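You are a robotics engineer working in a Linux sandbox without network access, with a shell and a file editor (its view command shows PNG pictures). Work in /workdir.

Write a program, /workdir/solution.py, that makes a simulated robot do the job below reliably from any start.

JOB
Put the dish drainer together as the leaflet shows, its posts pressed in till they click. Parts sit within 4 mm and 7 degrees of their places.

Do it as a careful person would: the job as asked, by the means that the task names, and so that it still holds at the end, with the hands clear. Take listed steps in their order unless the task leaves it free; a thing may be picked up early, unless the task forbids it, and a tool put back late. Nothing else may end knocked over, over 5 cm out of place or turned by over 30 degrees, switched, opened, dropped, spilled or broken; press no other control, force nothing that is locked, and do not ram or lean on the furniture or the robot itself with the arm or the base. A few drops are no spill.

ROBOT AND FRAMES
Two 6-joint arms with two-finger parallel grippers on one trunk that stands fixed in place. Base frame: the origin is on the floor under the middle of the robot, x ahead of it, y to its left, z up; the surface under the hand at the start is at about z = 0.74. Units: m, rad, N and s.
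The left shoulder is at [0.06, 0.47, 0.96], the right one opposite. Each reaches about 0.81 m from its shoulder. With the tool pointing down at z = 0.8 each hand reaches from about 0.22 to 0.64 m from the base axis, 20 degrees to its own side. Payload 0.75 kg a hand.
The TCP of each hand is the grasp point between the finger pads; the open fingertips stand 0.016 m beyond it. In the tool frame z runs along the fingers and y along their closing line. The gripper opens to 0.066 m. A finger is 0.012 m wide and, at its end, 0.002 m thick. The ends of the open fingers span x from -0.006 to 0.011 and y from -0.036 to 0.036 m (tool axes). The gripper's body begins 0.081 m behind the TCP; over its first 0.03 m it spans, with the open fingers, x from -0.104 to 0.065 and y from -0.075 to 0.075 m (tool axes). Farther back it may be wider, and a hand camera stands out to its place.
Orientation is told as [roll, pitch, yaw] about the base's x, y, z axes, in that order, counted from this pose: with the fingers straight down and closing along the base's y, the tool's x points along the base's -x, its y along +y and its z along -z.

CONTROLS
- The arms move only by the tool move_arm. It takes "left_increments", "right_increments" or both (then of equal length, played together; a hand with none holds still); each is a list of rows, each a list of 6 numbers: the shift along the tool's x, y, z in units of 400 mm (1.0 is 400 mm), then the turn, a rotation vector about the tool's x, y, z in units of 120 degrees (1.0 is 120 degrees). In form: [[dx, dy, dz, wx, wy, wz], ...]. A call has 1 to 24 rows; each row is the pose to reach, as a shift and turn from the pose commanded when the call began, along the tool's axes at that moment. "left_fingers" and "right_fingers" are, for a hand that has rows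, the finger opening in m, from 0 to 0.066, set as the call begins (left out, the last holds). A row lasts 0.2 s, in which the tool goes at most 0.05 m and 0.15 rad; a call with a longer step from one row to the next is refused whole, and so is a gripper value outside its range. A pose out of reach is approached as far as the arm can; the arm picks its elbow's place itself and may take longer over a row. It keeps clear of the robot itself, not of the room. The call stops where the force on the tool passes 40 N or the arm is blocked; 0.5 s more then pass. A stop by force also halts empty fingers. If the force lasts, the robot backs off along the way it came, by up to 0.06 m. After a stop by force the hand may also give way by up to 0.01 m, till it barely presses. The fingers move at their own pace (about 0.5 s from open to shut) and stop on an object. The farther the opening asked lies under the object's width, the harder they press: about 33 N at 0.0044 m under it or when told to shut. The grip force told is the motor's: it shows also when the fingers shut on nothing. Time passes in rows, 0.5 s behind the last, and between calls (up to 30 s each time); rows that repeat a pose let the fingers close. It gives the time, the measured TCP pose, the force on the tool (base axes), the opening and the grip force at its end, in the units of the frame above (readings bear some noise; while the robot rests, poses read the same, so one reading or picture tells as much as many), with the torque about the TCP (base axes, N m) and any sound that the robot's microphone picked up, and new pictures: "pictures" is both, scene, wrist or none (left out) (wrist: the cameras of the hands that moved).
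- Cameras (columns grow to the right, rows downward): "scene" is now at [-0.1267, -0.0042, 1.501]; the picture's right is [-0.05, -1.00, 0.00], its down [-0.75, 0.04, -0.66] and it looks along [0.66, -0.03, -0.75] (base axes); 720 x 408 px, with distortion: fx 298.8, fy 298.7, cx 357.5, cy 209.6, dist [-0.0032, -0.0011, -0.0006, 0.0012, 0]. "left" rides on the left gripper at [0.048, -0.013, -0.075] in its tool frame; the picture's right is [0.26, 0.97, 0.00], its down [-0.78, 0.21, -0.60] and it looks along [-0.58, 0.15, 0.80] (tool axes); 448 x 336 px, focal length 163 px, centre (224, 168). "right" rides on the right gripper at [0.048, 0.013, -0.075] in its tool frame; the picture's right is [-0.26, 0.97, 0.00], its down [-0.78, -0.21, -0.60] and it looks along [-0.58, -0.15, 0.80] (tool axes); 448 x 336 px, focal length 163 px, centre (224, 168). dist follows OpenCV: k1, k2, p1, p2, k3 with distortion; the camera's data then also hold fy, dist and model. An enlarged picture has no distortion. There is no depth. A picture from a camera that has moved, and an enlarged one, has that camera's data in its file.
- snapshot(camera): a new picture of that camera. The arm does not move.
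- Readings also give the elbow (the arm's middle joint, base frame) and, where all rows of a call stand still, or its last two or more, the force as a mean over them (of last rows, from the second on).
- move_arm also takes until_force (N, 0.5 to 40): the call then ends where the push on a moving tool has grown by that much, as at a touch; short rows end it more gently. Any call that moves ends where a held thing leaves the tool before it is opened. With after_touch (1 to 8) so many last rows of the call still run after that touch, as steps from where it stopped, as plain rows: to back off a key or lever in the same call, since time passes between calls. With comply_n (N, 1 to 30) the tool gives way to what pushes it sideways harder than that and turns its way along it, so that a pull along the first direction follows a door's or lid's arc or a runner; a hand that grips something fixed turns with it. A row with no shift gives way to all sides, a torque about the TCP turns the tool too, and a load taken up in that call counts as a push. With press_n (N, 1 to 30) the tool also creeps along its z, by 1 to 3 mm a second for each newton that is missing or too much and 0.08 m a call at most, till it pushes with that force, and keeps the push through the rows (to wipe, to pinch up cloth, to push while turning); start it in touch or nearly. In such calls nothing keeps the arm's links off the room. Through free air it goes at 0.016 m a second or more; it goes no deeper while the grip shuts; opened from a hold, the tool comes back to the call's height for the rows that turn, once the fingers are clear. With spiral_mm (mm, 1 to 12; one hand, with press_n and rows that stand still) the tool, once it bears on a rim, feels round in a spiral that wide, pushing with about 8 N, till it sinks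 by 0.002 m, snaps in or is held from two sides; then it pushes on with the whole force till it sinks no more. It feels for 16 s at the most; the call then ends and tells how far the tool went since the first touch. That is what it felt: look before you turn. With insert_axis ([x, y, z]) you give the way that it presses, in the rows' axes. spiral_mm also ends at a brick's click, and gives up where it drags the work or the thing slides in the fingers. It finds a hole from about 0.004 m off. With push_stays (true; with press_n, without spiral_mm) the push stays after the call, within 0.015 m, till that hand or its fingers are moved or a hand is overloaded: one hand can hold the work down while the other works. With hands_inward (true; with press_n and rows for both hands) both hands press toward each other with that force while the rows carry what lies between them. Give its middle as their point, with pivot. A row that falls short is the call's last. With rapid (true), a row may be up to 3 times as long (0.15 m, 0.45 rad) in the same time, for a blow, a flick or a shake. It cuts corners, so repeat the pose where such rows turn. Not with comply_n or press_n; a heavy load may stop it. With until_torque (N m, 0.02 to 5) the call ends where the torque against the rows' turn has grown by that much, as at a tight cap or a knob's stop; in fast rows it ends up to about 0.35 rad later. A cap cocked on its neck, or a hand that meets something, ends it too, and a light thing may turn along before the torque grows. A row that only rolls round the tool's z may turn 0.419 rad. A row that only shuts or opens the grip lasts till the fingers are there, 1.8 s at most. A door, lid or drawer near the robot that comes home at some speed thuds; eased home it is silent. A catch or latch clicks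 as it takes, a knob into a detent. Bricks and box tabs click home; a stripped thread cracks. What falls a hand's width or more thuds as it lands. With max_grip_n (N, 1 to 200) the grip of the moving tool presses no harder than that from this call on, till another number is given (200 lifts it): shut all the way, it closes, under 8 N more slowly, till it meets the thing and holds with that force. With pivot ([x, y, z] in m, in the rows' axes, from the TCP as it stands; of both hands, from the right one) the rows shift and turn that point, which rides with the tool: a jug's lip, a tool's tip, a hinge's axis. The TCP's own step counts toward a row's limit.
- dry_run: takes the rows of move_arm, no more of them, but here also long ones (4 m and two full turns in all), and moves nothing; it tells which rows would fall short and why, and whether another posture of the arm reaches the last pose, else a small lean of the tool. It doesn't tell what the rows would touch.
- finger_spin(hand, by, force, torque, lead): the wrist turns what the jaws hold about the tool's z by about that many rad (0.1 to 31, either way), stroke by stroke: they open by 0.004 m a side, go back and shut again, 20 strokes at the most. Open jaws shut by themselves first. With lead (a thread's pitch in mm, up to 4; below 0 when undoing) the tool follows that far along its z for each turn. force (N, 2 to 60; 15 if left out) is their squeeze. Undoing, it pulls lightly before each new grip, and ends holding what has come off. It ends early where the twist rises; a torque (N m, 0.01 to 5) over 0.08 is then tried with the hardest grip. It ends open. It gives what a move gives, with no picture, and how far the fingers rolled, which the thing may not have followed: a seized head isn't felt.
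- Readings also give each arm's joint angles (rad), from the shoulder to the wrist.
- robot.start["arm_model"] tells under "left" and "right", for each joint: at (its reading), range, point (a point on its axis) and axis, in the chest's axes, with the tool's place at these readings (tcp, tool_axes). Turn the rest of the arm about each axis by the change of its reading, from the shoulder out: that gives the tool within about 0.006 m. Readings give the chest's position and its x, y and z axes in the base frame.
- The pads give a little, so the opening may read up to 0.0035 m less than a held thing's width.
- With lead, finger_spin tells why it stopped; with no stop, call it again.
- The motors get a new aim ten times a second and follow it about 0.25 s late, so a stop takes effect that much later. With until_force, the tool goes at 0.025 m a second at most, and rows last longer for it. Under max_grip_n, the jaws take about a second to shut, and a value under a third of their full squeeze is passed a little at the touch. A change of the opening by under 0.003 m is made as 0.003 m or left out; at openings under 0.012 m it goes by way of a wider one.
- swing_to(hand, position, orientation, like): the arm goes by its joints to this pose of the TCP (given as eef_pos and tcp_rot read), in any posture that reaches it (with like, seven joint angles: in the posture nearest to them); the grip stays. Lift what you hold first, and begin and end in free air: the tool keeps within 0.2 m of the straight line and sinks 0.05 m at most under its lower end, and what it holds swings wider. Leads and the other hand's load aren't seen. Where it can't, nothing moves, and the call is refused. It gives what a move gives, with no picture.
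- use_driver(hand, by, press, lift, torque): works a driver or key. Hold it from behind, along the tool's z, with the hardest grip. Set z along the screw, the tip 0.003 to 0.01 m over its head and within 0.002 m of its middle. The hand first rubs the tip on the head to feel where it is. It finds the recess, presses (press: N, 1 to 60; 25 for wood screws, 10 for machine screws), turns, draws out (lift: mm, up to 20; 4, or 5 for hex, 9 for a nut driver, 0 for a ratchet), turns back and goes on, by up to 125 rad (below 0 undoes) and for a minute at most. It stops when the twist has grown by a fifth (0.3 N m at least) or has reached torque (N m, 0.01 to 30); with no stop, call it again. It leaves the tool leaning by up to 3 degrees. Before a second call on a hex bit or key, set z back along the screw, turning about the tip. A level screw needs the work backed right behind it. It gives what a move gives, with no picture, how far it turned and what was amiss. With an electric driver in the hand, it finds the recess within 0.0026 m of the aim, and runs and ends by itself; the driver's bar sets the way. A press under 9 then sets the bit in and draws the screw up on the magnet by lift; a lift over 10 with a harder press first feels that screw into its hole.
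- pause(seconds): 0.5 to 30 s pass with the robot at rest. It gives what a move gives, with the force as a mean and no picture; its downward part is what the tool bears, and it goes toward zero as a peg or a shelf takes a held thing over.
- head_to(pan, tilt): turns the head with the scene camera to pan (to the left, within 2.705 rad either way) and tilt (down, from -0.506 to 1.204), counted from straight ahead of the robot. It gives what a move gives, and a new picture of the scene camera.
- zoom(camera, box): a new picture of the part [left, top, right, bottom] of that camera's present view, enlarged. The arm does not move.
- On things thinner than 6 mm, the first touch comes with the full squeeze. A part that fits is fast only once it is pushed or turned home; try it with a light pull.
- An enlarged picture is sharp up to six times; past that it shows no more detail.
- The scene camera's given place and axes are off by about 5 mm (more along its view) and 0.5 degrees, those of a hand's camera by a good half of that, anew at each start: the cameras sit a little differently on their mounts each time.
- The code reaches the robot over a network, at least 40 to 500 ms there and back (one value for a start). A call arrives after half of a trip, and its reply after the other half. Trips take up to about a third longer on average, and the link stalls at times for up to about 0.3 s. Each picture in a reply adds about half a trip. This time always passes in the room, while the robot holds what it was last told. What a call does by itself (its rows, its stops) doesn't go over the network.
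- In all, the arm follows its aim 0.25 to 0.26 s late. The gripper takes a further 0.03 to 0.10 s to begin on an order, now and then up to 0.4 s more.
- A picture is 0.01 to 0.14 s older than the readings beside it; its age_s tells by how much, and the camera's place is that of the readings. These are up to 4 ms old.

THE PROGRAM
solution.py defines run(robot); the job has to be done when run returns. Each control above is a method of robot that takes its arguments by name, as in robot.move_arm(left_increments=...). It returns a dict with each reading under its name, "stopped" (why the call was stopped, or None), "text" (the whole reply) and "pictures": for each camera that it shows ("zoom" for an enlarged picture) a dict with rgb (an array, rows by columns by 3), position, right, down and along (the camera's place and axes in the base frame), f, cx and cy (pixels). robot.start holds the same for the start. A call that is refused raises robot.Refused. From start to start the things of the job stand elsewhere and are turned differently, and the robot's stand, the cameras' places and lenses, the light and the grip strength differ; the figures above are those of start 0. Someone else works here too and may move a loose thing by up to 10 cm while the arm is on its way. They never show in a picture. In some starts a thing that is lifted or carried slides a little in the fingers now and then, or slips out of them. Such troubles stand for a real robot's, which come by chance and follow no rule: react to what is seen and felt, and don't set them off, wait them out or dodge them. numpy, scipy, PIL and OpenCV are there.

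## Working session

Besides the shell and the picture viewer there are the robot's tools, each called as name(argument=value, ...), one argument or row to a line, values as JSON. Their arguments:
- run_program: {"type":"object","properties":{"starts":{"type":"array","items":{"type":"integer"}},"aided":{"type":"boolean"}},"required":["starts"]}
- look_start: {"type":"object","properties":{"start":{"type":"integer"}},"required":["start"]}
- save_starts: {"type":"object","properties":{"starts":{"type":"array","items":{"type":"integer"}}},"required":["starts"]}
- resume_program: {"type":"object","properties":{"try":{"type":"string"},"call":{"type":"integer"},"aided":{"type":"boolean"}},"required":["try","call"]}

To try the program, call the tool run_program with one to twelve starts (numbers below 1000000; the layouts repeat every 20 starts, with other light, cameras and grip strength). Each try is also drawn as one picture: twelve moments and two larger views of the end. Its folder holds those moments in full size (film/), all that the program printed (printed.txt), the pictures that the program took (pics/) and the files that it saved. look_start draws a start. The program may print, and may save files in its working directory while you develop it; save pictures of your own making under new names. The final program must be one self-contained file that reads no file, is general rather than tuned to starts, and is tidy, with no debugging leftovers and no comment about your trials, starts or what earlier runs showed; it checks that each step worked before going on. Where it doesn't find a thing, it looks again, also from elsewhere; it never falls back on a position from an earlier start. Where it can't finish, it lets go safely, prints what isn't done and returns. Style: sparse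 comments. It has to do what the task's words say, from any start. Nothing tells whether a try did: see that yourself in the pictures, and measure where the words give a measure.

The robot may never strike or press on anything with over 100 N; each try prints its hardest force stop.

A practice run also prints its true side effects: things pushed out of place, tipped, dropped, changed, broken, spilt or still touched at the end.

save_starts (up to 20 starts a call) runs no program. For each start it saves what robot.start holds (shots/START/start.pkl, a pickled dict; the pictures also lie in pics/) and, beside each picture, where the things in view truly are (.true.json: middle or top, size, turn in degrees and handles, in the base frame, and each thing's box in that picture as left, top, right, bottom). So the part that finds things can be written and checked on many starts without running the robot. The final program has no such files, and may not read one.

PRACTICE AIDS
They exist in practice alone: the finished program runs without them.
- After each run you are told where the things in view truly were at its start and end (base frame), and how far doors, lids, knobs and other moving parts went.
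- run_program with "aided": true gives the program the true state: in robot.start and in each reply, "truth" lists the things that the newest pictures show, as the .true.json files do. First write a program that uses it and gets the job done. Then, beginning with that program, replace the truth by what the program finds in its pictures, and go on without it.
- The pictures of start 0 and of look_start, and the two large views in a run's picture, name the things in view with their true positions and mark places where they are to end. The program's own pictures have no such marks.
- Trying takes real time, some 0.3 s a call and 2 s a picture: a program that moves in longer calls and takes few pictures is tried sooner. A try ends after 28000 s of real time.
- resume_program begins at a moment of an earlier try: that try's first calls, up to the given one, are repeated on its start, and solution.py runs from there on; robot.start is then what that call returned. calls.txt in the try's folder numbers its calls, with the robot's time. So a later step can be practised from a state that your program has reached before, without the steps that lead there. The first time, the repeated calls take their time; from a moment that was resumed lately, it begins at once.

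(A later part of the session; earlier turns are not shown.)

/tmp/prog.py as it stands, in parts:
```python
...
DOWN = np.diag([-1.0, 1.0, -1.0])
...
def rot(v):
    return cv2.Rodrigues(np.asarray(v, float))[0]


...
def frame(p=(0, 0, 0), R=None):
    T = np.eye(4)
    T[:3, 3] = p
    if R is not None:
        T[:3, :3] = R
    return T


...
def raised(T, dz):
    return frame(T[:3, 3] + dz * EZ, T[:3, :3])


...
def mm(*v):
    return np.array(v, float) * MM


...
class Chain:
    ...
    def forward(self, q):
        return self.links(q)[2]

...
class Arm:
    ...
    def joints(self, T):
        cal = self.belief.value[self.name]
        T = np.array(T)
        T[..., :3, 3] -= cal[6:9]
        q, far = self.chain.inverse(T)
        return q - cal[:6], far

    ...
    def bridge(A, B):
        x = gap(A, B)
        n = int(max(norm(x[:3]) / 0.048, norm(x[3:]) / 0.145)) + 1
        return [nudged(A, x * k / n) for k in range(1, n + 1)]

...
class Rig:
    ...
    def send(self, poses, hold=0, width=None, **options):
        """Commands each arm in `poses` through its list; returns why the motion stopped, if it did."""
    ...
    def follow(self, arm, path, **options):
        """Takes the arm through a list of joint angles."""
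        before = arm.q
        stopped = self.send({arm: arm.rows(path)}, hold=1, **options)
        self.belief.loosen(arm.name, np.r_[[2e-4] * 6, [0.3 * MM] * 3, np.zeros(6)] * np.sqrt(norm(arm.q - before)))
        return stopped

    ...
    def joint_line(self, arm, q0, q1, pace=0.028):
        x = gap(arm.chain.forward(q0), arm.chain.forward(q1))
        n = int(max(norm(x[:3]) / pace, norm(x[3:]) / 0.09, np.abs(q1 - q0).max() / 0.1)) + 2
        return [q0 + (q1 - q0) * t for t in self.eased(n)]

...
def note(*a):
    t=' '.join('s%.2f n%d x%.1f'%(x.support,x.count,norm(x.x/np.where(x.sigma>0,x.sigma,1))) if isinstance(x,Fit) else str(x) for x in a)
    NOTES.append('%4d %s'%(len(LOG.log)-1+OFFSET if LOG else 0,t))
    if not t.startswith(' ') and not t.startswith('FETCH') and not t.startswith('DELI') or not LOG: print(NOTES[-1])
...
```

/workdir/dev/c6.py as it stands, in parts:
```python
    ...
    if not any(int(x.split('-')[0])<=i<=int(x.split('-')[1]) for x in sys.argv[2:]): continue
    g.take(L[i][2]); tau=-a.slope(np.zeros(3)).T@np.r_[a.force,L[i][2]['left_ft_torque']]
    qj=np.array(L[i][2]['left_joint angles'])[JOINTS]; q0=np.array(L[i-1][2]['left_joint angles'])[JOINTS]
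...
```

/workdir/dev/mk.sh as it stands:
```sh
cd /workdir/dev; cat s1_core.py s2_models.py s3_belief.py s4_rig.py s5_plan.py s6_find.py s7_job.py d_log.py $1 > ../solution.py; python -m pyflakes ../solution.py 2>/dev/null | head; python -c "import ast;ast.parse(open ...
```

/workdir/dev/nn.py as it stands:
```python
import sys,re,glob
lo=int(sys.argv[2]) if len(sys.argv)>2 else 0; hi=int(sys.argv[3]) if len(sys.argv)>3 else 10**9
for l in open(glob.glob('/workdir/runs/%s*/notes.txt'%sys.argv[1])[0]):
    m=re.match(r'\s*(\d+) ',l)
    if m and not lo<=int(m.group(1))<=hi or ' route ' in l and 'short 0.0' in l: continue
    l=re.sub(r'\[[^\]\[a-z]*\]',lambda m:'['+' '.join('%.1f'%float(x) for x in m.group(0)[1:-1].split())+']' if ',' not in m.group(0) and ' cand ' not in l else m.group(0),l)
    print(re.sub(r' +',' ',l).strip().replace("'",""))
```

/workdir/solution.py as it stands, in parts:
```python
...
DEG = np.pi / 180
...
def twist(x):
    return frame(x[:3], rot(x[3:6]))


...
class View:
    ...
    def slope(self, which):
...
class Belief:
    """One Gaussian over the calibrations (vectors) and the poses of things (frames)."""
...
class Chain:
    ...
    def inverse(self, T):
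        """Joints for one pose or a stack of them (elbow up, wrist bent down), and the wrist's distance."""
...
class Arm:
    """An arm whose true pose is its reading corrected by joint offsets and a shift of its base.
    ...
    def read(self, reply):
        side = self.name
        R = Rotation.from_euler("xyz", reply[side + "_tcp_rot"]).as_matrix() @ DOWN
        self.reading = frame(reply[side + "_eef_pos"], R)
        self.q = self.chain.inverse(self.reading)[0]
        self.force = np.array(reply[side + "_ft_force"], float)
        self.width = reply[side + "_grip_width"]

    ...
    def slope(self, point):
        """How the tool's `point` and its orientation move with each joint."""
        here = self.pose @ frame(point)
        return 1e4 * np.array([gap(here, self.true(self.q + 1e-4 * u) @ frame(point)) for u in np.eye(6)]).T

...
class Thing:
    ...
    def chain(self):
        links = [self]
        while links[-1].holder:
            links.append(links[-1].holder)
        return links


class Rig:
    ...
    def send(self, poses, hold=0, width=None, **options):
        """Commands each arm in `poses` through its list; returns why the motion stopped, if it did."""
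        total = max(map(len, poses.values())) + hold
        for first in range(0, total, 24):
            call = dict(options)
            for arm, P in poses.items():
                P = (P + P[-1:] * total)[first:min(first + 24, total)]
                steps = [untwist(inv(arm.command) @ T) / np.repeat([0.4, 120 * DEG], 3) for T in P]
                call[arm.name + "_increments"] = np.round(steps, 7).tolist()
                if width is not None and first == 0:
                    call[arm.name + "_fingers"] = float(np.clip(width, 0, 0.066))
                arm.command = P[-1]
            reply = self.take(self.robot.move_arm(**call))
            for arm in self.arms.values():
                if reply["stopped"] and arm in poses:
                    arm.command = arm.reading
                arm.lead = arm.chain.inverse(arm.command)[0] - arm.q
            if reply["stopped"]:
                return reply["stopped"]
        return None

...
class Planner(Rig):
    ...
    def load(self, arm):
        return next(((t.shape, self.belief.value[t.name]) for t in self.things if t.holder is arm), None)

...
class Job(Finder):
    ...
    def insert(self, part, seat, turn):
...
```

```bash
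cd /workdir; cat dev/old/v3/s3_belief.py | sed -n 120,230p; grep -n "def straight" -A60 dev/old/v3/s4_rig.py | head -120; python dev/nn.py 013 | head -150
```

```text
    """An arm whose true pose is its reading corrected by joint offsets and a shift of its base.

    Each joint stops short of its command by a dead band, which is learnt while moving
    and added to the commands.
    """

    def __init__(self, side, start, belief):
        self.name, self.belief, self.holder = side, belief, None
        self.out = 1 if side == "left" else -1
        self.chain = Chain(start["arm_model"][side], np.array(start["chest position"]))
        belief.put(side, np.zeros(15), np.r_[np.array([1.2, 0.6, 0.6, 3, 2.5, 3]) * DEG, [5 * MM] * 3, spread_of((2, 2, 4), 0.4)])
        self.read(start)
        self.whole = View(start["pictures"][side])
        self.mount = inv(self.reading) @ self.whole.told
        self.command = self.reading
        self.band = np.c_[[0, -8, 0, 0, 0, 0], [3, 17, 8, 1.5, 4, 3]] * 1e-3
        self.band_cov = np.array([np.diag(s) ** 2 for s in np.c_[[2, 8, 6, 3, 5, 2], [1.5, 6, 4, 1.5, 2, 2]] * 1e-3])
        self.lead = np.zeros(6)

    def read(self, reply):
        side = self.name
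        R = Rotation.from_euler("xyz", reply[side + "_tcp_rot"]).as_matrix() @ DOWN
        self.reading = frame(reply[side + "_eef_pos"], R)
        self.q = self.chain.inverse(self.reading)[0]
        self.force = np.array(reply[side + "_ft_force"], float)
        self.width = reply[side + "_grip_width"]

    def true(self, q, values=None):
        cal = (values or self.belief.value)[self.name]
        T = self.chain.forward(q + cal[:6])
        T[:3, 3] += cal[6:9]
        return T

    @property
    def pose(self):
        return self.true(self.q)

    def lens(self, values):
        return self.mount @ twist(values[self.name][9:])

    def joints(self, T):
        cal = self.belief.value[self.name]
        T = np.array(T)
        T[..., :3, 3] -= cal[6:9]
        q, far = self.chain.inverse(T)
        return q - cal[:6], far

    def comfort(self, T):
        """Joints for the pose or poses, and a cost that is infinite out of reach."""
        q, far = self.joints(T)
        lo, hi = self.chain.range.T
        ok = ((q > lo + 0.07) & (q < hi - 0.07)).all(-1) & (far < 0.592) & (far > 0.16)
        ok &= (q[..., 4] > 0.25) & (np.abs(q[..., 3]) < 1.45) & (np.abs(q[..., 0]) < 2.0)
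        cost = (np.maximum(far - 0.565, 0) / 0.03) ** 2 + 0.4 * q[..., 3] ** 2 + (np.maximum(0.6 - q[..., 4], 0) / 0.35) ** 2
        return q, np.where(ok, cost, np.inf)

    def slope(self, point):
        """How the tool's `point` and its orientation move with each joint."""
        here = self.pose @ frame(point)
        return 1e4 * np.array([gap(here, self.true(self.q + 1e-4 * u) @ frame(point)) for u in np.eye(6)]).T

    def edge(self, step):
        return self.band[:, 0] + np.sign(step) * self.band[:, 1]

    def correction(self, T, point, scale):
        """Joints that bring the tool's `point` near T; a joint that would add more scatter than it mends stays put."""
        miss = gap(self.pose @ frame(point), T @ frame(point)) / scale
        J = self.slope(point) / scale[:, None]
        best, least = np.zeros(6), miss @ miss
        for pattern in range(1, 64):
            on = (pattern >> np.arange(6)) % 2 > 0
            step = np.zeros(6)
            step[on] = np.linalg.lstsq(J[:, on], miss, rcond=None)[0]
            scatter = on * (8e-4 + 0.08 * np.abs(self.edge(step) - self.lead))
            cost = norm(J @ step - miss) ** 2 + norm(scatter * norm(J.T)) ** 2
            if cost < least:
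                best, least = step, cost
        return self.q + best

    def rows(self, path, gentle):
        """The poses to command so that the joints go through `path`, with the dead bands taken up."""
        poses, at = [self.command], self.q
        self.heading = np.zeros(6)
        for q in path:
            step = q - at
            self.heading = np.where(self.heading * step < 0, step, self.heading + step)
            lead = np.where(np.abs(self.heading) > 3e-4, self.edge(self.heading), self.lead)
            if gentle and np.abs(lead - self.lead).max() > 6e-3:
                poses += self.bridge(poses[-1], self.chain.forward(at + 0.3 * self.lead + 0.7 * lead))
            poses += self.bridge(poses[-1], self.chain.forward(q + lead))
            self.lead, at = lead, q
        return poses[1:]

    @staticmethod
    def bridge(A, B):
        x = gap(A, B)
        n = int(max(norm(x[:3]) / 0.048, norm(x[3:]) / 0.145)) + 1
        return [nudged(A, x * k / n) for k in range(1, n + 1)]

    def learn(self, travel):
        for j in range(6):
            P = self.band_cov[j] + np.diag([1.0, 0.5]) * (0.5 * self.band[j, 1]) ** 2 * min(travel, 1.0)
            if abs(self.heading[j]) > 8e-4:
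                h = np.array([1, np.sign(self.heading[j])])
                gain = P @ h / (h @ P @ h + (1e-3 + 0.05 * self.band[j, 1]) ** 2)
                self.band[j] += gain * np.clip(self.lead[j] - h @ self.band[j], -0.015, 0.015)
                self.band[j, 1] = np.clip(self.band[j, 1], 5e-4, 0.04)
                P = P - np.outer(gain, h @ P)
            self.band_cov[j] = P + np.diag([1.0, 0.3]) * (4e-4 + 0.02 * self.band[j, 1]) ** 2
78:    def straight(self, arm, T, pace=0.008, **options):
79-        x = gap(arm.pose, T)
80-        n = int(max(norm(x[:3]) / pace, norm(x[3:]) / 0.05)) + 2
81-        path = arm.joints(np.array([nudged(arm.pose, x * t) for t in self.eased(n)]))[0]
82-        return self.follow(arm, list(path), **options)
83-
84-    def creep(self, arm, T, point, scale, **options):
85-        q = arm.correction(T, point, scale)
86-        if np.abs(q - arm.q).max() > 0:
87-            return self.follow(arm, [arm.q + (q - arm.q) * t for t in (0.4, 0.8, 1.0)], **options)
88-
89-    def grip(self, arm, width, rows=4, **options):
90-        return self.send({arm: [arm.command]}, hold=rows, width=width, **options)
91-
92-    def put(self, thing, T, sigma, holder=None):
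93-        """Sets the thing's pose in the room, and what it rides on."""
94-        thing.holder, thing.known = holder, True
95-        self.belief.put(thing.name, inv(self.where(holder)) @ T, sigma)
96-
97-    def where(self, thing, values=None):
98-        values = values or self.belief.value
99-        if thing is None:
100-            return np.eye(4)
101-        if isinstance(thing, Arm):
102-            return thing.true(thing.q, values)
103-        return self.where(thing.holder, values) @ values[thing.name]
104-
105-    def eye(self, camera, values=None):
106-        values = values or self.belief.value
107-        if camera == "scene":
108-            return nudged(self.scene.told, values["scene"])
109-        arm = self.arms[camera]
110-        return arm.true(arm.q, values) @ arm.lens(values)
111-
112-    def view(self, camera, picture):
113-        view = View(picture)
114-        view.camera, view.pose = camera, self.eye(camera)
115-        return view
116-
117-    def zoom(self, camera, points, margin=0.02, most=5.5):
118-        """An enlarged picture that holds the world points, as far as the camera sees them."""
119-        whole = self.scene if camera == "scene" else self.arms[camera].whole
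120-        P = apply(inv(self.eye(camera)), points)
121-        size = np.array([whole.w, whole.h], float)
122-        uv, pad = whole.pixels(P), margin * whole.f / np.maximum(P[:, 2:], 0.05)
123-        lo, hi = np.clip((uv - pad).min(0), 0, size), np.clip((uv + pad).max(0), 0, size)
124-        share = min(max(((hi - lo) / size).max(), 1 / most), 0.95)
125-        middle = np.clip((lo + hi) / 2, share * size / 2, size - share * size / 2)
126-        window = np.r_[middle - share * size / 2, middle + share * size / 2]
127-        return self.view(camera, self.robot.zoom(camera=camera, box=window.round(1).tolist())["pictures"]["zoom"])
128-
129-    def robot_solids(self, camera):
130-        solids = []
131-        for side, arm in self.arms.items():
132-            solids += placed(arm.pose, Gripper.fingers(arm.width) + (Gripper.body if side != camera else []))
133-            elbow, wrist, _ = arm.chain.links(arm.q)
134-            solids.append(rod(elbow, wrist, 0.035))
135-        return solids
136-
137-    def blockers(self, view, but):
138-        solids = self.robot_solids(view.camera)
3 glide True 1
3 align 2.2 h 9.7 [0.8 -1.5] [-0.4 -0.2 -0.6] [0.1 10.6 -13.8 10.0 -4.5 -7.8]
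4 align 2.1 h 11.1 [-1.1 1.5] [0.1 0.2 -0.3] [-0.7 -8.3 -12.2 11.6 2.6 -10.3]
5 align 0.4 h 12.7 [0.3 0.1] [-0.3 -0.2 0.1] [-0.6 -7.9 -4.0 8.4 -3.8 -4.0]
5 drop h 12.7 off 0.4 [0.3 0.1] [-0.3 -0.2 0.1] [-1.3 3.0 -1.1]
6 drop h 11.1 off 0.9 [0.7 0.6] [-0.3 -0.3 0.0] [-4.7 5.4 -2.0]
7 drop h 10.3 off 1.1 [0.4 1.0] [-0.3 -0.2 0.0] [-0.2 0.4 0.6]
8 drop h 9.6 off 1.6 [-0.0 1.6] [-0.2 -0.1 0.0] [-0.5 0.8 1.3]
9 drop h 8.0 off 2.1 [-0.4 2.0] [-0.1 -0.1 0.0] [-0.3 0.6 1.3]
10 drop h 4.1 off 1.8 [-1.3 1.2] [-0.2 0.1 0.1] [-2.1 2.9 -0.5]
11 drop h 0.2 off 1.1 [0.7 0.7] [-0.3 -0.3 0.1] [-3.6 4.3 -1.7]
12 drop h 0.1 off 2.0 [-0.0 2.0] [-0.1 -0.1 0.0] [-0.9 1.1 1.3]
13 drop h -4.8 off 2.0 [-0.2 2.0] [-0.1 -0.1 -0.0] [-3.5 4.2 -0.6]
15 up True 2
19 glide True 4
19 align 0.8 h 6.4 [-0.7 -0.3] [0.1 0.0 -0.0] [3.4 -30.5 -0.9 3.6 2.4 1.6]
20 align 1.6 h 6.1 [1.0 -1.3] [-0.1 -0.2 -0.0] [1.9 -8.0 -1.5 6.1 -3.4 -0.4]
21 align 1.3 h 7.1 [0.4 -1.3] [-0.3 0.0 0.0] [-0.3 -8.1 -0.5 10.3 -10.2 -2.2]
22 align 0.7 h 7.7 [0.2 -0.7] [-0.2 0.1 0.0] [-1.7 -8.0 3.0 14.2 -12.2 -3.9]
23 align 1.9 h 8.1 [1.4 1.3] [0.3 -0.3 -0.0] [-0.9 -8.5 5.2 4.0 -11.1 -1.4]
24 align 0.5 h 8.1 [0.0 0.4] [0.1 0.1 0.1] [-0.4 -8.1 5.9 4.0 -7.9 1.4]
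24 drop h 8.1 off 0.5 [0.0 0.4] [0.1 0.1 0.1] [0.7 -0.9 1.3]
25 drop h 7.2 off 1.1 [-0.1 1.0] [0.2 0.2 0.1] [1.3 -1.0 3.2]
26 drop h 5.7 off 2.2 [-1.0 1.9] [0.4 0.4 0.1] [0.4 -1.8 2.6]
27 drop h 1.3 off 0.5 [0.1 0.5] [0.2 0.1 0.1] [-2.2 1.2 1.2]
28 drop h 0.8 off 0.8 [-0.2 0.7] [0.2 0.2 0.1] [0.4 -0.6 2.0]
29 drop h -2.3 off 1.5 [-1.4 -0.2] [0.0 0.4 0.1] [-2.3 2.4 0.4]
30 drop h -2.8 off 2.0 [-1.9 0.4] [0.2 0.5 0.1] [-0.5 -1.2 1.9]
32 up True 2
35 glide True 2
35 align 0.8 h 7.3 [-0.1 -0.6] [-0.5 -0.5 -0.2] [-0.2 -25.6 7.9 0.6 -3.8 1.9]
36 align 1.6 h 5.8 [0.9 -1.2] [-0.5 -0.4 -0.2] [-0.4 -7.2 0.8 2.0 -0.8 -0.8]
37 align 1.1 h 6.7 [0.7 -0.7] [-0.5 -0.4 -0.2] [-1.2 -8.0 -2.9 3.3 -3.1 -4.3]
38 align 1.0 h 7.2 [0.3 -0.8] [-0.5 -0.4 -0.2] [-1.0 -8.3 1.8 3.8 -6.4 -6.8]
39 align 0.7 h 7.3 [-0.6 -0.0] [-0.3 -0.3 0.1] [0.1 -8.8 4.6 3.7 -5.0 -3.4]
40 align 0.5 h 7.2 [-0.4 0.1] [-0.3 -0.3 0.1] [0.0 -8.2 4.8 4.0 -1.6 -1.4]
40 drop h 7.2 off 0.5 [-0.4 0.1] [-0.3 -0.3 0.1] [1.1 -0.3 0.9]
41 drop h 5.2 off 0.7 [-0.2 0.6] [-0.1 -0.2 0.1] [-1.6 1.4 0.6]
42 drop h 3.8 off 0.6 [0.5 -0.1] [-0.2 -0.3 0.1] [-1.6 0.8 0.4]
43 drop h 2.4 off 0.7 [-0.1 0.6] [-0.1 -0.1 0.1] [-1.6 0.4 0.4]
44 drop h 0.2 off 0.6 [0.5 0.2] [-0.2 -0.2 0.1] [0.5 -0.6 2.4]
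45 drop h -1.5 off 0.5 [0.4 0.1] [-0.1 -0.2 0.1] [-1.0 0.9 0.0]
46 drop h -3.7 off 0.6 [0.4 0.3] [-0.2 -0.2 0.1] [-1.7 1.5 0.6]
48 up True 2
50 glide True 2
50 align 0.9 h 5.6 [0.5 -0.3] [0.6 0.1 0.5] [4.1 11.8 -11.7 -2.7 5.7 6.4]
51 align 0.5 h 7.1 [-0.2 0.1] [0.5 0.1 0.3] [3.5 -8.0 -7.4 -1.5 2.4 8.3]
52 align 0.6 h 8.0 [-0.4 0.3] [0.5 0.2 -0.1] [2.1 -7.6 0.3 0.5 1.5 2.2]
53 align 1.7 h 7.6 [1.4 -0.9] [0.3 -0.2 -0.0] [2.5 -7.7 0.3 -0.6 -2.6 2.0]
54 align 0.6 h 8.5 [-0.5 -0.3] [0.4 0.1 0.1] [2.8 -8.3 -0.7 1.1 -4.8 3.1]
55 align 1.0 h 7.5 [-0.1 1.0] [0.7 0.2 -0.0] [2.1 -7.9 -1.1 -0.1 3.9 2.9]
56 align 0.6 h 8.2 [-0.6 -0.1] [0.4 0.3 0.1] [0.6 -8.0 -5.4 2.2 4.9 1.3]
56 drop h 8.2 off 0.6 [-0.6 -0.1] [0.4 0.3 0.1] [-0.9 0.8 -1.5]
57 drop h 7.9 off 0.7 [-0.4 0.5] [0.5 0.3 -0.0] [-2.1 1.0 0.9]
58 drop h 7.2 off 1.3 [-1.3 0.2] [0.5 0.4 -0.0] [-2.1 1.5 -1.3]
59 drop h 3.4 off 0.4 [-0.3 -0.2] [0.3 0.3 0.0] [-3.1 1.2 -0.3]
60 drop h 3.1 off 0.5 [-0.4 -0.1] [0.3 0.3 0.0] [-1.9 1.3 0.0]
61 drop h -0.7 off 1.2 [0.5 -1.0] [0.1 -0.1 -0.0] [-4.1 3.2 -1.7]
62 drop h -1.6 off 0.7 [0.0 -0.7] [0.1 0.1 -0.0] [-1.8 0.5 0.5]
63 drop h -1.9 off 1.8 [-1.6 0.7] [0.4 0.4 -0.0] [1.1 0.1 1.2]
64 drop h -5.0 off 0.8 [-0.8 0.2] [0.3 0.3 -0.0] [-0.6 1.3 0.2]
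66 up True 2
71 glide True 3
71 align 1.4 h 7.0 [-0.1 1.2] [0.2 -0.1 0.2] [-1.3 -35.7 9.7 -10.2 -5.6 15.0]
72 align 1.1 h 6.3 [0.1 -1.0] [-0.2 -0.1 -0.1] [-1.4 -8.2 9.5 -1.3 -10.1 5.8]
73 align 1.0 h 6.4 [-0.1 -0.9] [-0.2 -0.1 -0.1] [-1.2 -8.6 9.2 2.5 -13.4 4.3]
74 align 1.3 h 6.9 [-0.3 1.2] [0.4 -0.1 -0.1] [-0.7 -8.6 8.2 -4.3 -6.3 5.5]
75 align 1.5 h 6.3 [-1.4 -0.2] [0.1 0.3 -0.1] [-0.3 -8.9 4.4 4.2 1.6 0.1]
76 align 0.2 h 6.0 [-0.1 -0.1] [0.1 0.0 -0.2] [-1.2 -7.4 -0.0 10.0 2.9 -7.3]
76 drop h 6.0 off 0.2 [-0.1 -0.1] [0.1 0.0 -0.2] [0.7 0.6 0.0]
77 drop h 2.8 off 1.7 [1.4 -0.7] [-0.0 -0.4 -0.2] [-3.2 2.8 0.1]
78 drop h 1.4 off 0.6 [0.4 0.1] [0.2 -0.2 -0.2] [-0.1 -0.9 1.7]
79 drop h -0.4 off 1.0 [0.8 0.5] [0.3 -0.2 -0.2] [-2.5 0.9 0.2]
80 drop h -4.3 off 1.4 [0.9 -0.8] [-0.0 -0.2 -0.2] [-3.8 4.0 -0.8]
82 up True 2
85 glide True 3
85 align 0.3 h 6.7 [0.1 -0.1] [-0.3 -0.2 0.2] [3.7 -27.9 14.9 -5.1 -16.4 11.3]
86 align 0.5 h 4.7 [0.1 0.5] [-0.0 0.3 0.1] [1.3 -7.8 3.9 9.4 -1.7 -3.1]
87 align 1.2 h 4.9 [1.1 0.0] [-0.2 -0.1 0.1] [0.3 -8.6 2.1 -0.0 -9.0 5.4]
88 align 0.9 h 5.0 [0.8 0.2] [-0.1 -0.0 0.1] [0.3 -8.3 7.0 -3.4 -11.0 7.2]
89 align 0.8 h 5.1 [0.7 0.1] [-0.1 -0.0 0.1] [0.4 -8.4 5.7 -6.4 -11.6 8.6]
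90 align 1.1 h 5.8 [-1.0 0.0] [-0.2 0.5 0.1] [0.1 -8.1 3.6 4.0 -4.2 2.2]
91 align 1.0 h 5.6 [-0.9 -0.1] [-0.1 0.5 0.2] [0.4 -8.4 -0.5 5.0 0.6 5.0]
92 align 0.7 h 5.5 [-0.3 0.5] [0.2 0.2 -0.1] [0.9 -8.3 -1.5 3.0 2.9 1.9]
93 align 0.6 h 5.5 [-0.2 0.4] [0.2 0.2 -0.1] [0.9 -8.0 -2.9 2.1 5.2 -2.4]
93 drop h 5.5 off 0.6 [-0.2 0.4] [0.2 0.2 -0.1] [0.7 -0.3 0.3]
94 drop h 3.0 off 1.7 [0.4 -1.5] [-0.2 0.1 -0.2] [-2.0 2.0 0.2]
95 drop h 0.3 off 2.4 [-0.0 -2.2] [-0.4 0.2 -0.2] [-2.1 2.5 0.4]
96 drop h -2.2 off 1.8 [-0.7 -1.5] [-0.3 0.3 -0.2] [-2.4 2.6 0.6]
97 drop h -4.1 off 1.4 [0.1 -1.3] [-0.3 0.1 -0.2] [-3.8 2.6 0.0]
99 up True 2
99 cpu 1 calls 100
```

```bash
cd /workdir; python dev/nn.py 009 | tail -90; ls runs/009_start14 runs/009_start14/film
```

```text
26 see base [right] 0 s0.79 n467 x1.5
29 see base [right] 0 s0.91 n490 x0.7
31 see base [right] 0 s0.86 n441 x1.0
32 FETCH hoop 1 left [0.06 inf] lean 12 [0.0 -2.1 89.5]
36 see hoop board [scene] 0 s0.76 n304 x0.8
36 see hoop 1 [left, scene] 0 s0.71 n248 x1.1
39 at grasp [-0.1 1.6 -0.0] [0.1 -0.0 -0.1]
41 grip 3.0 [3.4 -1.1 1.4]
45 see base [left, scene] 0 s0.86 n742 x1.6
45 see hoop 1 [left, scene] 0 s0.67 n169 x2.8
45 standing [9.0 35.9 3.4]
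46 8 [0.9 28.0 0.1] [-4.6 5.0 -1.9]
47 c5.0 [2.1 23.5 0.5] [-3.8 3.1 -0.6]
48 c3.0 [3.5 21.1 0.4] [-2.7 1.8 0.0]
49 c2.5 [1.1 19.7 0.6] [-2.9 3.6 -0.8]
50 c2.0 [1.0 19.3 0.8] [-4.6 5.4 -1.0]
51 c2.0 [1.3 20.5 0.7] [-3.6 3.6 -0.2]
52 in [1.6 10.9 0.4] [4.4 -3.7 -0.2]
53 down [2.8 -3.7 0.4] [-2.5 2.8 4.8]
55 see base [left, scene] 0 s0.86 n600 x1.2
55 see hoop 1 [left, scene] 0 s0.76 n123 x2.3
55 standing [1.2 -3.9 1.8]
59 see hoop 1 [left, scene] 0 s0.75 n259 x2.1
59 PLACED hoop 1 [1.3 -2.3 0.7]
59 FETCH hoop 2 left [0.21 inf] lean 17 [0.9 -2.1 89.4]
62 see hoop board [scene] 0 s0.75 n305 x1.8
62 see hoop 2 [left, scene] 0 s0.76 n250 x0.6
65 at grasp [-0.1 -1.5 -1.7] [0.0 0.1 -0.2]
67 grip 3.0 [1.5 0.4 0.9]
72 see base [left, scene] 0 s0.77 n545 x1.2
72 see hoop 2 [left, scene] 0 s0.80 n165 x0.8
72 standing [2.3 36.2 0.1]
73 8 [1.2 25.2 0.3] [1.3 0.3 0.9]
74 c5.0 [1.0 23.3 0.3] [0.3 0.2 1.8]
75 c3.0 [0.6 20.6 0.1] [-0.6 -0.6 1.8]
76 in [1.0 11.8 0.1] [0.4 1.1 1.1]
77 down [1.4 -1.4 0.1] [1.2 0.4 3.6]
79 see base [left, scene] 0 s0.76 n441 x0.9
79 see hoop 2 [left, scene] 0 s0.83 n128 x0.8
79 standing [1.6 -1.5 0.5]
83 see hoop 2 [left, scene] 0 s0.79 n249 x1.1
83 PLACED hoop 2 [0.2 -1.3 0.2]
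83 FETCH sponge dish right [ inf 0.44] lean 12 [-1.5 40.5 26.5]
87 see sponge dish [right, scene] 0 s0.86 n458 x1.5
90 at grasp [2.3 -1.3 0.1] [-0.5 -0.2 -0.1]
92 grip 1.9 [-1.2 -2.1 -0.1]
97 see base [right, scene] 0 s0.82 n455 x1.2
97 see sponge dish [right, scene] 0 s0.81 n369 x1.7
97 standing [1.8 29.3 1.1]
98 8 [0.7 20.4 0.1] [1.7 0.4 1.6]
99 c5.0 [2.3 14.9 0.5] [-0.5 -0.5 -0.2]
100 c3.0 [0.7 14.6 0.1] [1.3 0.6 1.0]
101 in [1.7 10.2 0.5] [-5.1 -6.1 3.9]
103 see base [right, scene] 0 s0.82 n459 x1.1
103 see sponge dish [right, scene] 0 s0.73 n406 x1.4
103 standing [1.1 10.8 0.6]
106 see base [right, scene] 0 s0.80 n435 x4.4
106 see sponge dish [right, scene] 0 s0.76 n367 x1.2
106 standing [4.0 14.7 1.3]
107 8 [1.5 19.2 0.3] [-2.6 -2.5 -1.2]
108 c5.0 [1.6 18.1 0.5] [2.8 2.9 -0.9]
109 c3.0 [1.4 15.8 0.3] [3.3 3.8 -0.2]
110 c2.5 [1.1 13.4 0.5] [3.2 4.0 0.0]
111 c2.0 [1.1 13.2 0.6] [1.0 1.1 -1.2]
112 c2.0 [0.9 11.7 0.8] [3.1 2.7 -1.9]
113 in [1.7 7.1 0.4] [-3.9 -5.5 0.4]
114 down [0.6 0.5 0.2] [-5.2 -6.3 5.5]
116 see base [right, scene] 0 s0.83 n472 x1.0
116 see sponge dish [right, scene] 0 s0.76 n394 x0.9
116 standing [1.1 0.6 0.5]
120 see sponge dish [right, scene] 0 s0.74 n437 x0.6
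120 PLACED sponge dish [0.9 0.3 0.2]
120 FETCH cutlery cup right [inf 0.] lean 0 [0.0 -3.0 66.0]
124 see cutlery cup [right, scene] 0 s0.92 n475 x4.1
127 at grasp [-1.9 -1.2 0.1] [0.1 -0.1 -0.3]
129 grip 55.4 [1.9 1.0 1.1]
133 see base [right, scene] 0 s0.89 n362 x1.5
133 see cutlery cup [right, scene] 0 s0.84 n324 x2.2
133 standing [6.8 33.4 1.8]
134 8 [2.6 20.6 0.2] [-4.2 -4.2 -1.7]
135 c5.0 [1.4 19.1 0.6] [-3.8 -5.8 -0.6]
136 c3.0 [0.8 18.1 0.4] [-3.2 -3.3 0.7]
137 in [1.6 6.4 0.4] [1.5 1.9 0.3]
138 down [2.0 0.8 0.5] [-3.5 -3.4 3.9]
140 see base [right, scene] 0 s0.89 n306 x0.9
140 see cutlery cup [right, scene] 0 s0.88 n295 x1.3
140 standing [0.7 0.9 0.8]
144 see cutlery cup [right, scene] 0 s0.87 n413 x1.6
144 PLACED cutlery cup [0.7 0.3 0.2]
146 cpu 35 calls 147
runs/009_start14:
calls.txt
film
film.png
log.pkl
notes.txt
pics
printed.txt
solution.py

runs/009_start14/film:
00_0s.png
01_21s.png
02_45s.png
03_61s.png
04_81s.png
05_99s.png
06_116s.png
07_138s.png
08_168s.png
09_200s.png
10_240s.png
11_270s.png
```

```bash
cd /workdir; cat dev/off.py | head -60; cat > dev/c7.py <<'EOF'
import sys,pickle,glob,numpy as np
sys.path.insert(0,'/workdir')
import solution as S
from solution import *
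rows={'left':[], 'right':[]}
for run in ('009','010','011','013'):
    L=pickle.load(open(glob.glob('/workdir/runs/%s*/log.pkl'%run)[0],'rb'))
    b=Belief(); arms={s:Arm(s,L[0][2],b) for s in ('left','right')}
    for name,k,r,st in L[1:]:
        if name!='move_arm': continue
        for s,a in arms.items():
            a.read(r)
            if s+'_increments' in k:
                a.command=a.command@twist(np.array(k[s+'_increments'][-1])*np.repeat([0.4,120*DEG],3))
                if r['stopped']: a.command=a.reading; continue
                lead=a.chain.inverse(a.command)[0]-a.q
                tau=a.slope(np.zeros(3)).T@np.r_[r[s+'_ft_force'],r[s+'_ft_torque']]
                rows[s].append(np.r_[lead,tau])
for s in rows:
    R=np.array(rows[s]); print(s,len(R))
    for j in range(6):
        A=np.c_[R[:,j],np.ones(len(R))]; c=np.linalg.lstsq(A,R[:,6+j],rcond=None)[0]
        print(j,'k %.1f off %.3f res %.3f sd %.3f'%(c[0],c[1],np.std(R[:,6+j]-A@c),np.std(R[:,6+j])))
print(a.chain.hand,a.chain.fore,a.chain.upper)
print(L[5][2]['text'])
EOF
python dev/c7.py
```

```text
# offline helpers: exec the program parts into one namespace
import pickle,glob,sys,numpy as np,cv2,time
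from u import load,pics,save,tile,draw,indexed
src=''.join(open('/workdir/dev/'+f).read() for f in ('s1_core.py','s2_models.py','s3_belief.py','s4_rig.py','s5_plan.py','s6_find.py','s7_job.py','d_log.py'))
open('/tmp/prog.py','w').write(src); exec(compile(src,'/tmp/prog.py','exec'),globals())
np.set_printoptions(precision=2,suppress=True,linewidth=200)
class Fake:
    def __init__(s,start): s.start=start
def replay(L,upto=None,job=None):
    """job with the logged belief at each call; views by call index"""
    g=job or Job(Fake(L[0][2])); out={}; by={t.name:t for t in g.things}; by.update(g.arms)
    for i,(n,k,r,v) in enumerate(L):
        if upto is not None and i>upto: break
        if 'left_eef_pos' in r: g.take(r)
        if v:
            g.belief.value.update(v[0])
            for name,(h,kn) in v[1].items(): by[name].holder=by.get(h); by[name].known=kn
        if 'scene' in r.get('pictures',{}): g.scene=View(r['pictures']['scene'])
        for c,p in r.get('pictures',{}).items():
            out[i if i else c]=g.view(k['camera'] if c=='zoom' else c,p)
    return g,out
def overlay(g,view,things,s=2):
    view.pose=g.eye(view.camera); S=[]
    for t in things:
        T=inv(view.pose)@g.where(t); S.append(Sight(view,t.shape.visible,lambda x,T=T:T,g.blockers(view,[t])))
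    return draw(S,np.zeros(1),s)
def bright(v,s=1):
    im=v.rgb.astype(float); im=255*(im/np.percentile(im,99.5)).clip(0,1)**0.65
    return cv2.resize(im.astype(np.uint8),None,fx=s,fy=s,interpolation=cv2.INTER_CUBIC)
def gba(fits,keys,iters=4,reach=2,prior=2.):
    for it in range(iters):
        H=np.eye(len(keys))/prior**2; g=np.zeros(len(keys)); back=[]
        for f in fits:
            f.refine((reach,reach))
            As=[];Bs=[];ds=[];ws=[]
            for s in f.seen():
                A=(s.jacobian(f.x,f.sigma)*s.normal[:,:,None]).sum(1)
                T=s.place(f.x); eye=inv(T)[:3,3]; idx=s.E[:,11].astype(int)
                B=np.zeros((len(A),len(keys)))
                for j,k in enumerate(keys):
                    G[k]+=1e-4; E=s.raw(eye); G[k]-=1e-4
                    B[:,j]=((s.view.pixels(apply(T,E[idx,:3]))-s.uv)*s.normal).sum(1)/1e-4
                d,c=s.offsets(reach); As.append(A);Bs.append(B);ds.append(d);ws.append(c/(1+(d/(.4*reach))**2)**2)
            if not As: continue
            A,B,d,w=np.vstack(As),np.vstack(Bs),np.concatenate(ds),np.concatenate(ws)
            Haa=np.linalg.inv(A.T@(A*w[:,None])+np.eye(A.shape[1])); Hab=A.T@(B*w[:,None])
            back.append((f,Haa@Hab))
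            H+=B.T@(B*w[:,None])-Hab.T@Haa@Hab; g+=B.T@(w*d)-Hab.T@Haa@(A.T@(w*d)-f.x/np.where(f.sigma>0,f.sigma,1))
        dz=np.linalg.solve(H,g)
        for f,M in back: f.x=f.x-(M@dz)*f.sigma
        for k,z in zip(keys,dz): G[k]+=z
    sd=np.sqrt(np.diag(np.linalg.inv(H)))
    print(' '.join('%s=%.2f(%.2f)'%(k,G[k],s) for k,s in zip(keys,sd)),'support',np.array([f.support for f in fits]))
def multi(views,shape,T0,sig,others=(),vs=(0.7,0.25)):
    def vis(eye):
        E=indexed(shape.edges)(eye)
        return E if isinstance(shape,Hoop) else E[~hidden(eye,E[:,:3],shape.solids)]
    S=[]
    for k,v in enumerate(views):
        s=Sight(v,vis,lambda x,k=k,v=v:inv(nudged(v.pose,x[6+6*k:12+6*k]))@nudged(T0,x[:6]),placed(inv(v.pose),list(v.solids)+list(others)))
left 337
0 k -23.5 off -0.006 res 0.347 sd 0.350
1 k -17.7 off -0.020 res 0.700 sd 0.755
2 k -104.9 off 0.165 res 0.846 sd 1.094
3 k -1.1 off 0.005 res 0.108 sd 0.108
4 k 18.9 off 0.136 res 0.689 sd 0.696
5 k 0.1 off 0.001 res 0.021 sd 0.021
right 58
0 k -6.3 off -0.016 res 0.316 sd 0.318
1 k -12.7 off -0.097 res 0.670 sd 0.700
2 k -80.7 off 0.208 res 1.096 sd 1.241
3 k -3.4 off -0.058 res 0.098 sd 0.105
4 k -24.4 off -0.050 res 0.807 sd 0.824
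5 k 0.1 off 0.000 res 0.026 sd 0.026
0.1997193122188334 0.3000012166665049 [0.06 0.   0.3 ]
clock: 15.1
left_eef_pos: [0.4006, 0.0273, 0.9647]
left_tcp_rot: [-0.246, -0.206, 0.007]
left_ft_force: [-1.3, 3.0, -1.1]
left_mean force: [-2.57, 2.98, -1.83]
left_ft_torque: [-0.03, -0.05, -0.02]
left_grip_width: 0.066
left_grasp_force: 0.1
left_joint angles: [0.92, 0.51, 0.0, 1.189, -0.014, 1.124, 0.904]
left_elbow: [0.1798, 0.3121, 1.1931]
right_eef_pos: [0.3188, -0.5492, 1.0217]
right_tcp_rot: [0.019, -0.01, -0.002]
right_ft_force: [1.6, 0.0, 1.5]
right_mean force: [2.43, -0.63, 0.43]
right_ft_torque: [0.04, 0.08, -0.02]
right_grip_width: 0.066
right_grasp_force: 0.1
right_joint angles: [-0.314, -0.284, 0.0, 2.0, 0.021, 1.424, -0.316]
right_elbow: [0.0338, -0.4623, 1.2649]
left joints allow a turn about the tool's z of: [3.84, -2.094]
chest position: [-0.0001, -0.0001, 0.96]
chest axes: [[1.0, 0.0, 0.0], [0.0, 1.0, 0.0], [0.0, 0.0, 1.0]]
head pan, tilt: [-0.061, 0.78]
```

```bash
cd /workdir; cat > dev/x4.py <<'EOF'

def main(job):
    a=job.arms['left']
    for p,lean in (((.42,.6,.79),(0,-.6)),((.42,.6,.79),(.6,0))):
        R=rot((*lean,0))@DOWN
        T=frame(p,R)
        job.follow(a,job.joint_line(a,a.q,a.joints(raised(T,.15))[0]),width=0.0)
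        job.follow(a,job.joint_line(a,a.q,a.joints(T)[0]))
        for k in range(30):
            job.send({a:[raised(a.command,-.002),raised(a.command,-.004)]},hold=2)
            if a.force[2]>8: break
        note(' touch',a.reading[:3,3]*1e3,a.force)
        J=a.slope(mm(3,0,16))[:3]
        K=np.array([200,550,400,30,30,10.])
        qc=a.chain.inverse(a.command)[0]
        for F in ((0,0,-5),(0,0,-10),(0,0,-15),(4,0,-15),(-4,0,-15),(0,4,-15),(0,-4,-15),(0,0,-20),(0,0,-10),(0,0,0)):
            st=job.send({a:a.bridge(a.command,a.chain.forward(qc+J.T@np.array(F)/K))},hold=3)
            note(' push',F,a.reading[:3,3]*1e3,a.force,a.lead*1e3,st)
        job.follow(a,job.joint_line(a,a.q,a.joints(raised(T,.15))[0]))
EOF
sh dev/mk.sh x4.py
```

```text
(no output)
```

run_program(
  starts=[14],
)

```text
start 14: the program ran to its end; ended at 89 s after 55 calls; force stops 5, the hardest at 47 N; side effects: none; picture: runs/014_start14/film.png
truly, at the start (base frame, m): drainer base middle [0.43, 0.015, 0.753], turned -90.0 degrees; plate hoop middle [0.393, 0.427, 0.794], turned -97.0 degrees; plate hoop middle [0.389, 0.391, 0.794], turned -97.0 degrees; plate hoop middle [0.384, 0.355, 0.794], turned -97.0 degrees; plate hoop middle [0.38, 0.319, 0.794], turned -97.0 degrees; plate hoop middle [0.376, 0.284, 0.794], turned -97.0 degrees; plate hoop middle [0.371, 0.248, 0.794], turned -97.0 degrees; teal cutlery cup middle [0.324, -0.407, 0.79], turned -102.0 degrees; cup divider middle [0.399, -0.217, 0.8], turned -89.0 degrees; cup divider middle [0.347, -0.218, 0.8], turned -89.0 degrees; yellow sponge dish middle [0.43, -0.308, 0.763], turned 8.0 degrees; teal glass post middle [0.504, -0.218, 0.807], turned -89.0 degrees; teal glass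 post middle [0.505, -0.274, 0.807], turned -89.0 degrees; teal glass post middle [0.506, -0.33, 0.807], turned -89.0 degrees; teal glass post middle [0.507, -0.386, 0.807], turned -89.0 degrees; hoop board middle [0.382, 0.337, 0.758], turned -97.0 degrees
truly, at the end (base frame, m): drainer base middle [0.43, 0.015, 0.753], turned -90.0 degrees; plate hoop middle [0.393, 0.427, 0.794], turned -97.0 degrees; plate hoop middle [0.389, 0.391, 0.794], turned -97.0 degrees; plate hoop middle [0.384, 0.355, 0.794], turned -97.0 degrees; plate hoop middle [0.38, 0.319, 0.794], turned -97.0 degrees; plate hoop middle [0.376, 0.284, 0.794], turned -97.0 degrees; plate hoop middle [0.371, 0.248, 0.794], turned -97.0 degrees; teal cutlery cup middle [0.324, -0.407, 0.79], turned -102.0 degrees; cup divider middle [0.399, -0.217, 0.8], turned -89.0 degrees; cup divider middle [0.347, -0.218, 0.8], turned -89.0 degrees; yellow sponge dish middle [0.43, -0.308, 0.763], turned 8.0 degrees; teal glass post middle [0.504, -0.218, 0.807], turned -89.0 degrees; teal glass post middle [0.505, -0.274, 0.807], turned -89.0 degrees; teal glass post middle [0.506, -0.33, 0.807], turned -89.0 degrees; teal glass post middle [0.507, -0.386, 0.807], turned -89.0 degrees; hoop board middle [0.382, 0.337, 0.758], turned -97.0 degrees
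  55 cpu 0 calls 56
```

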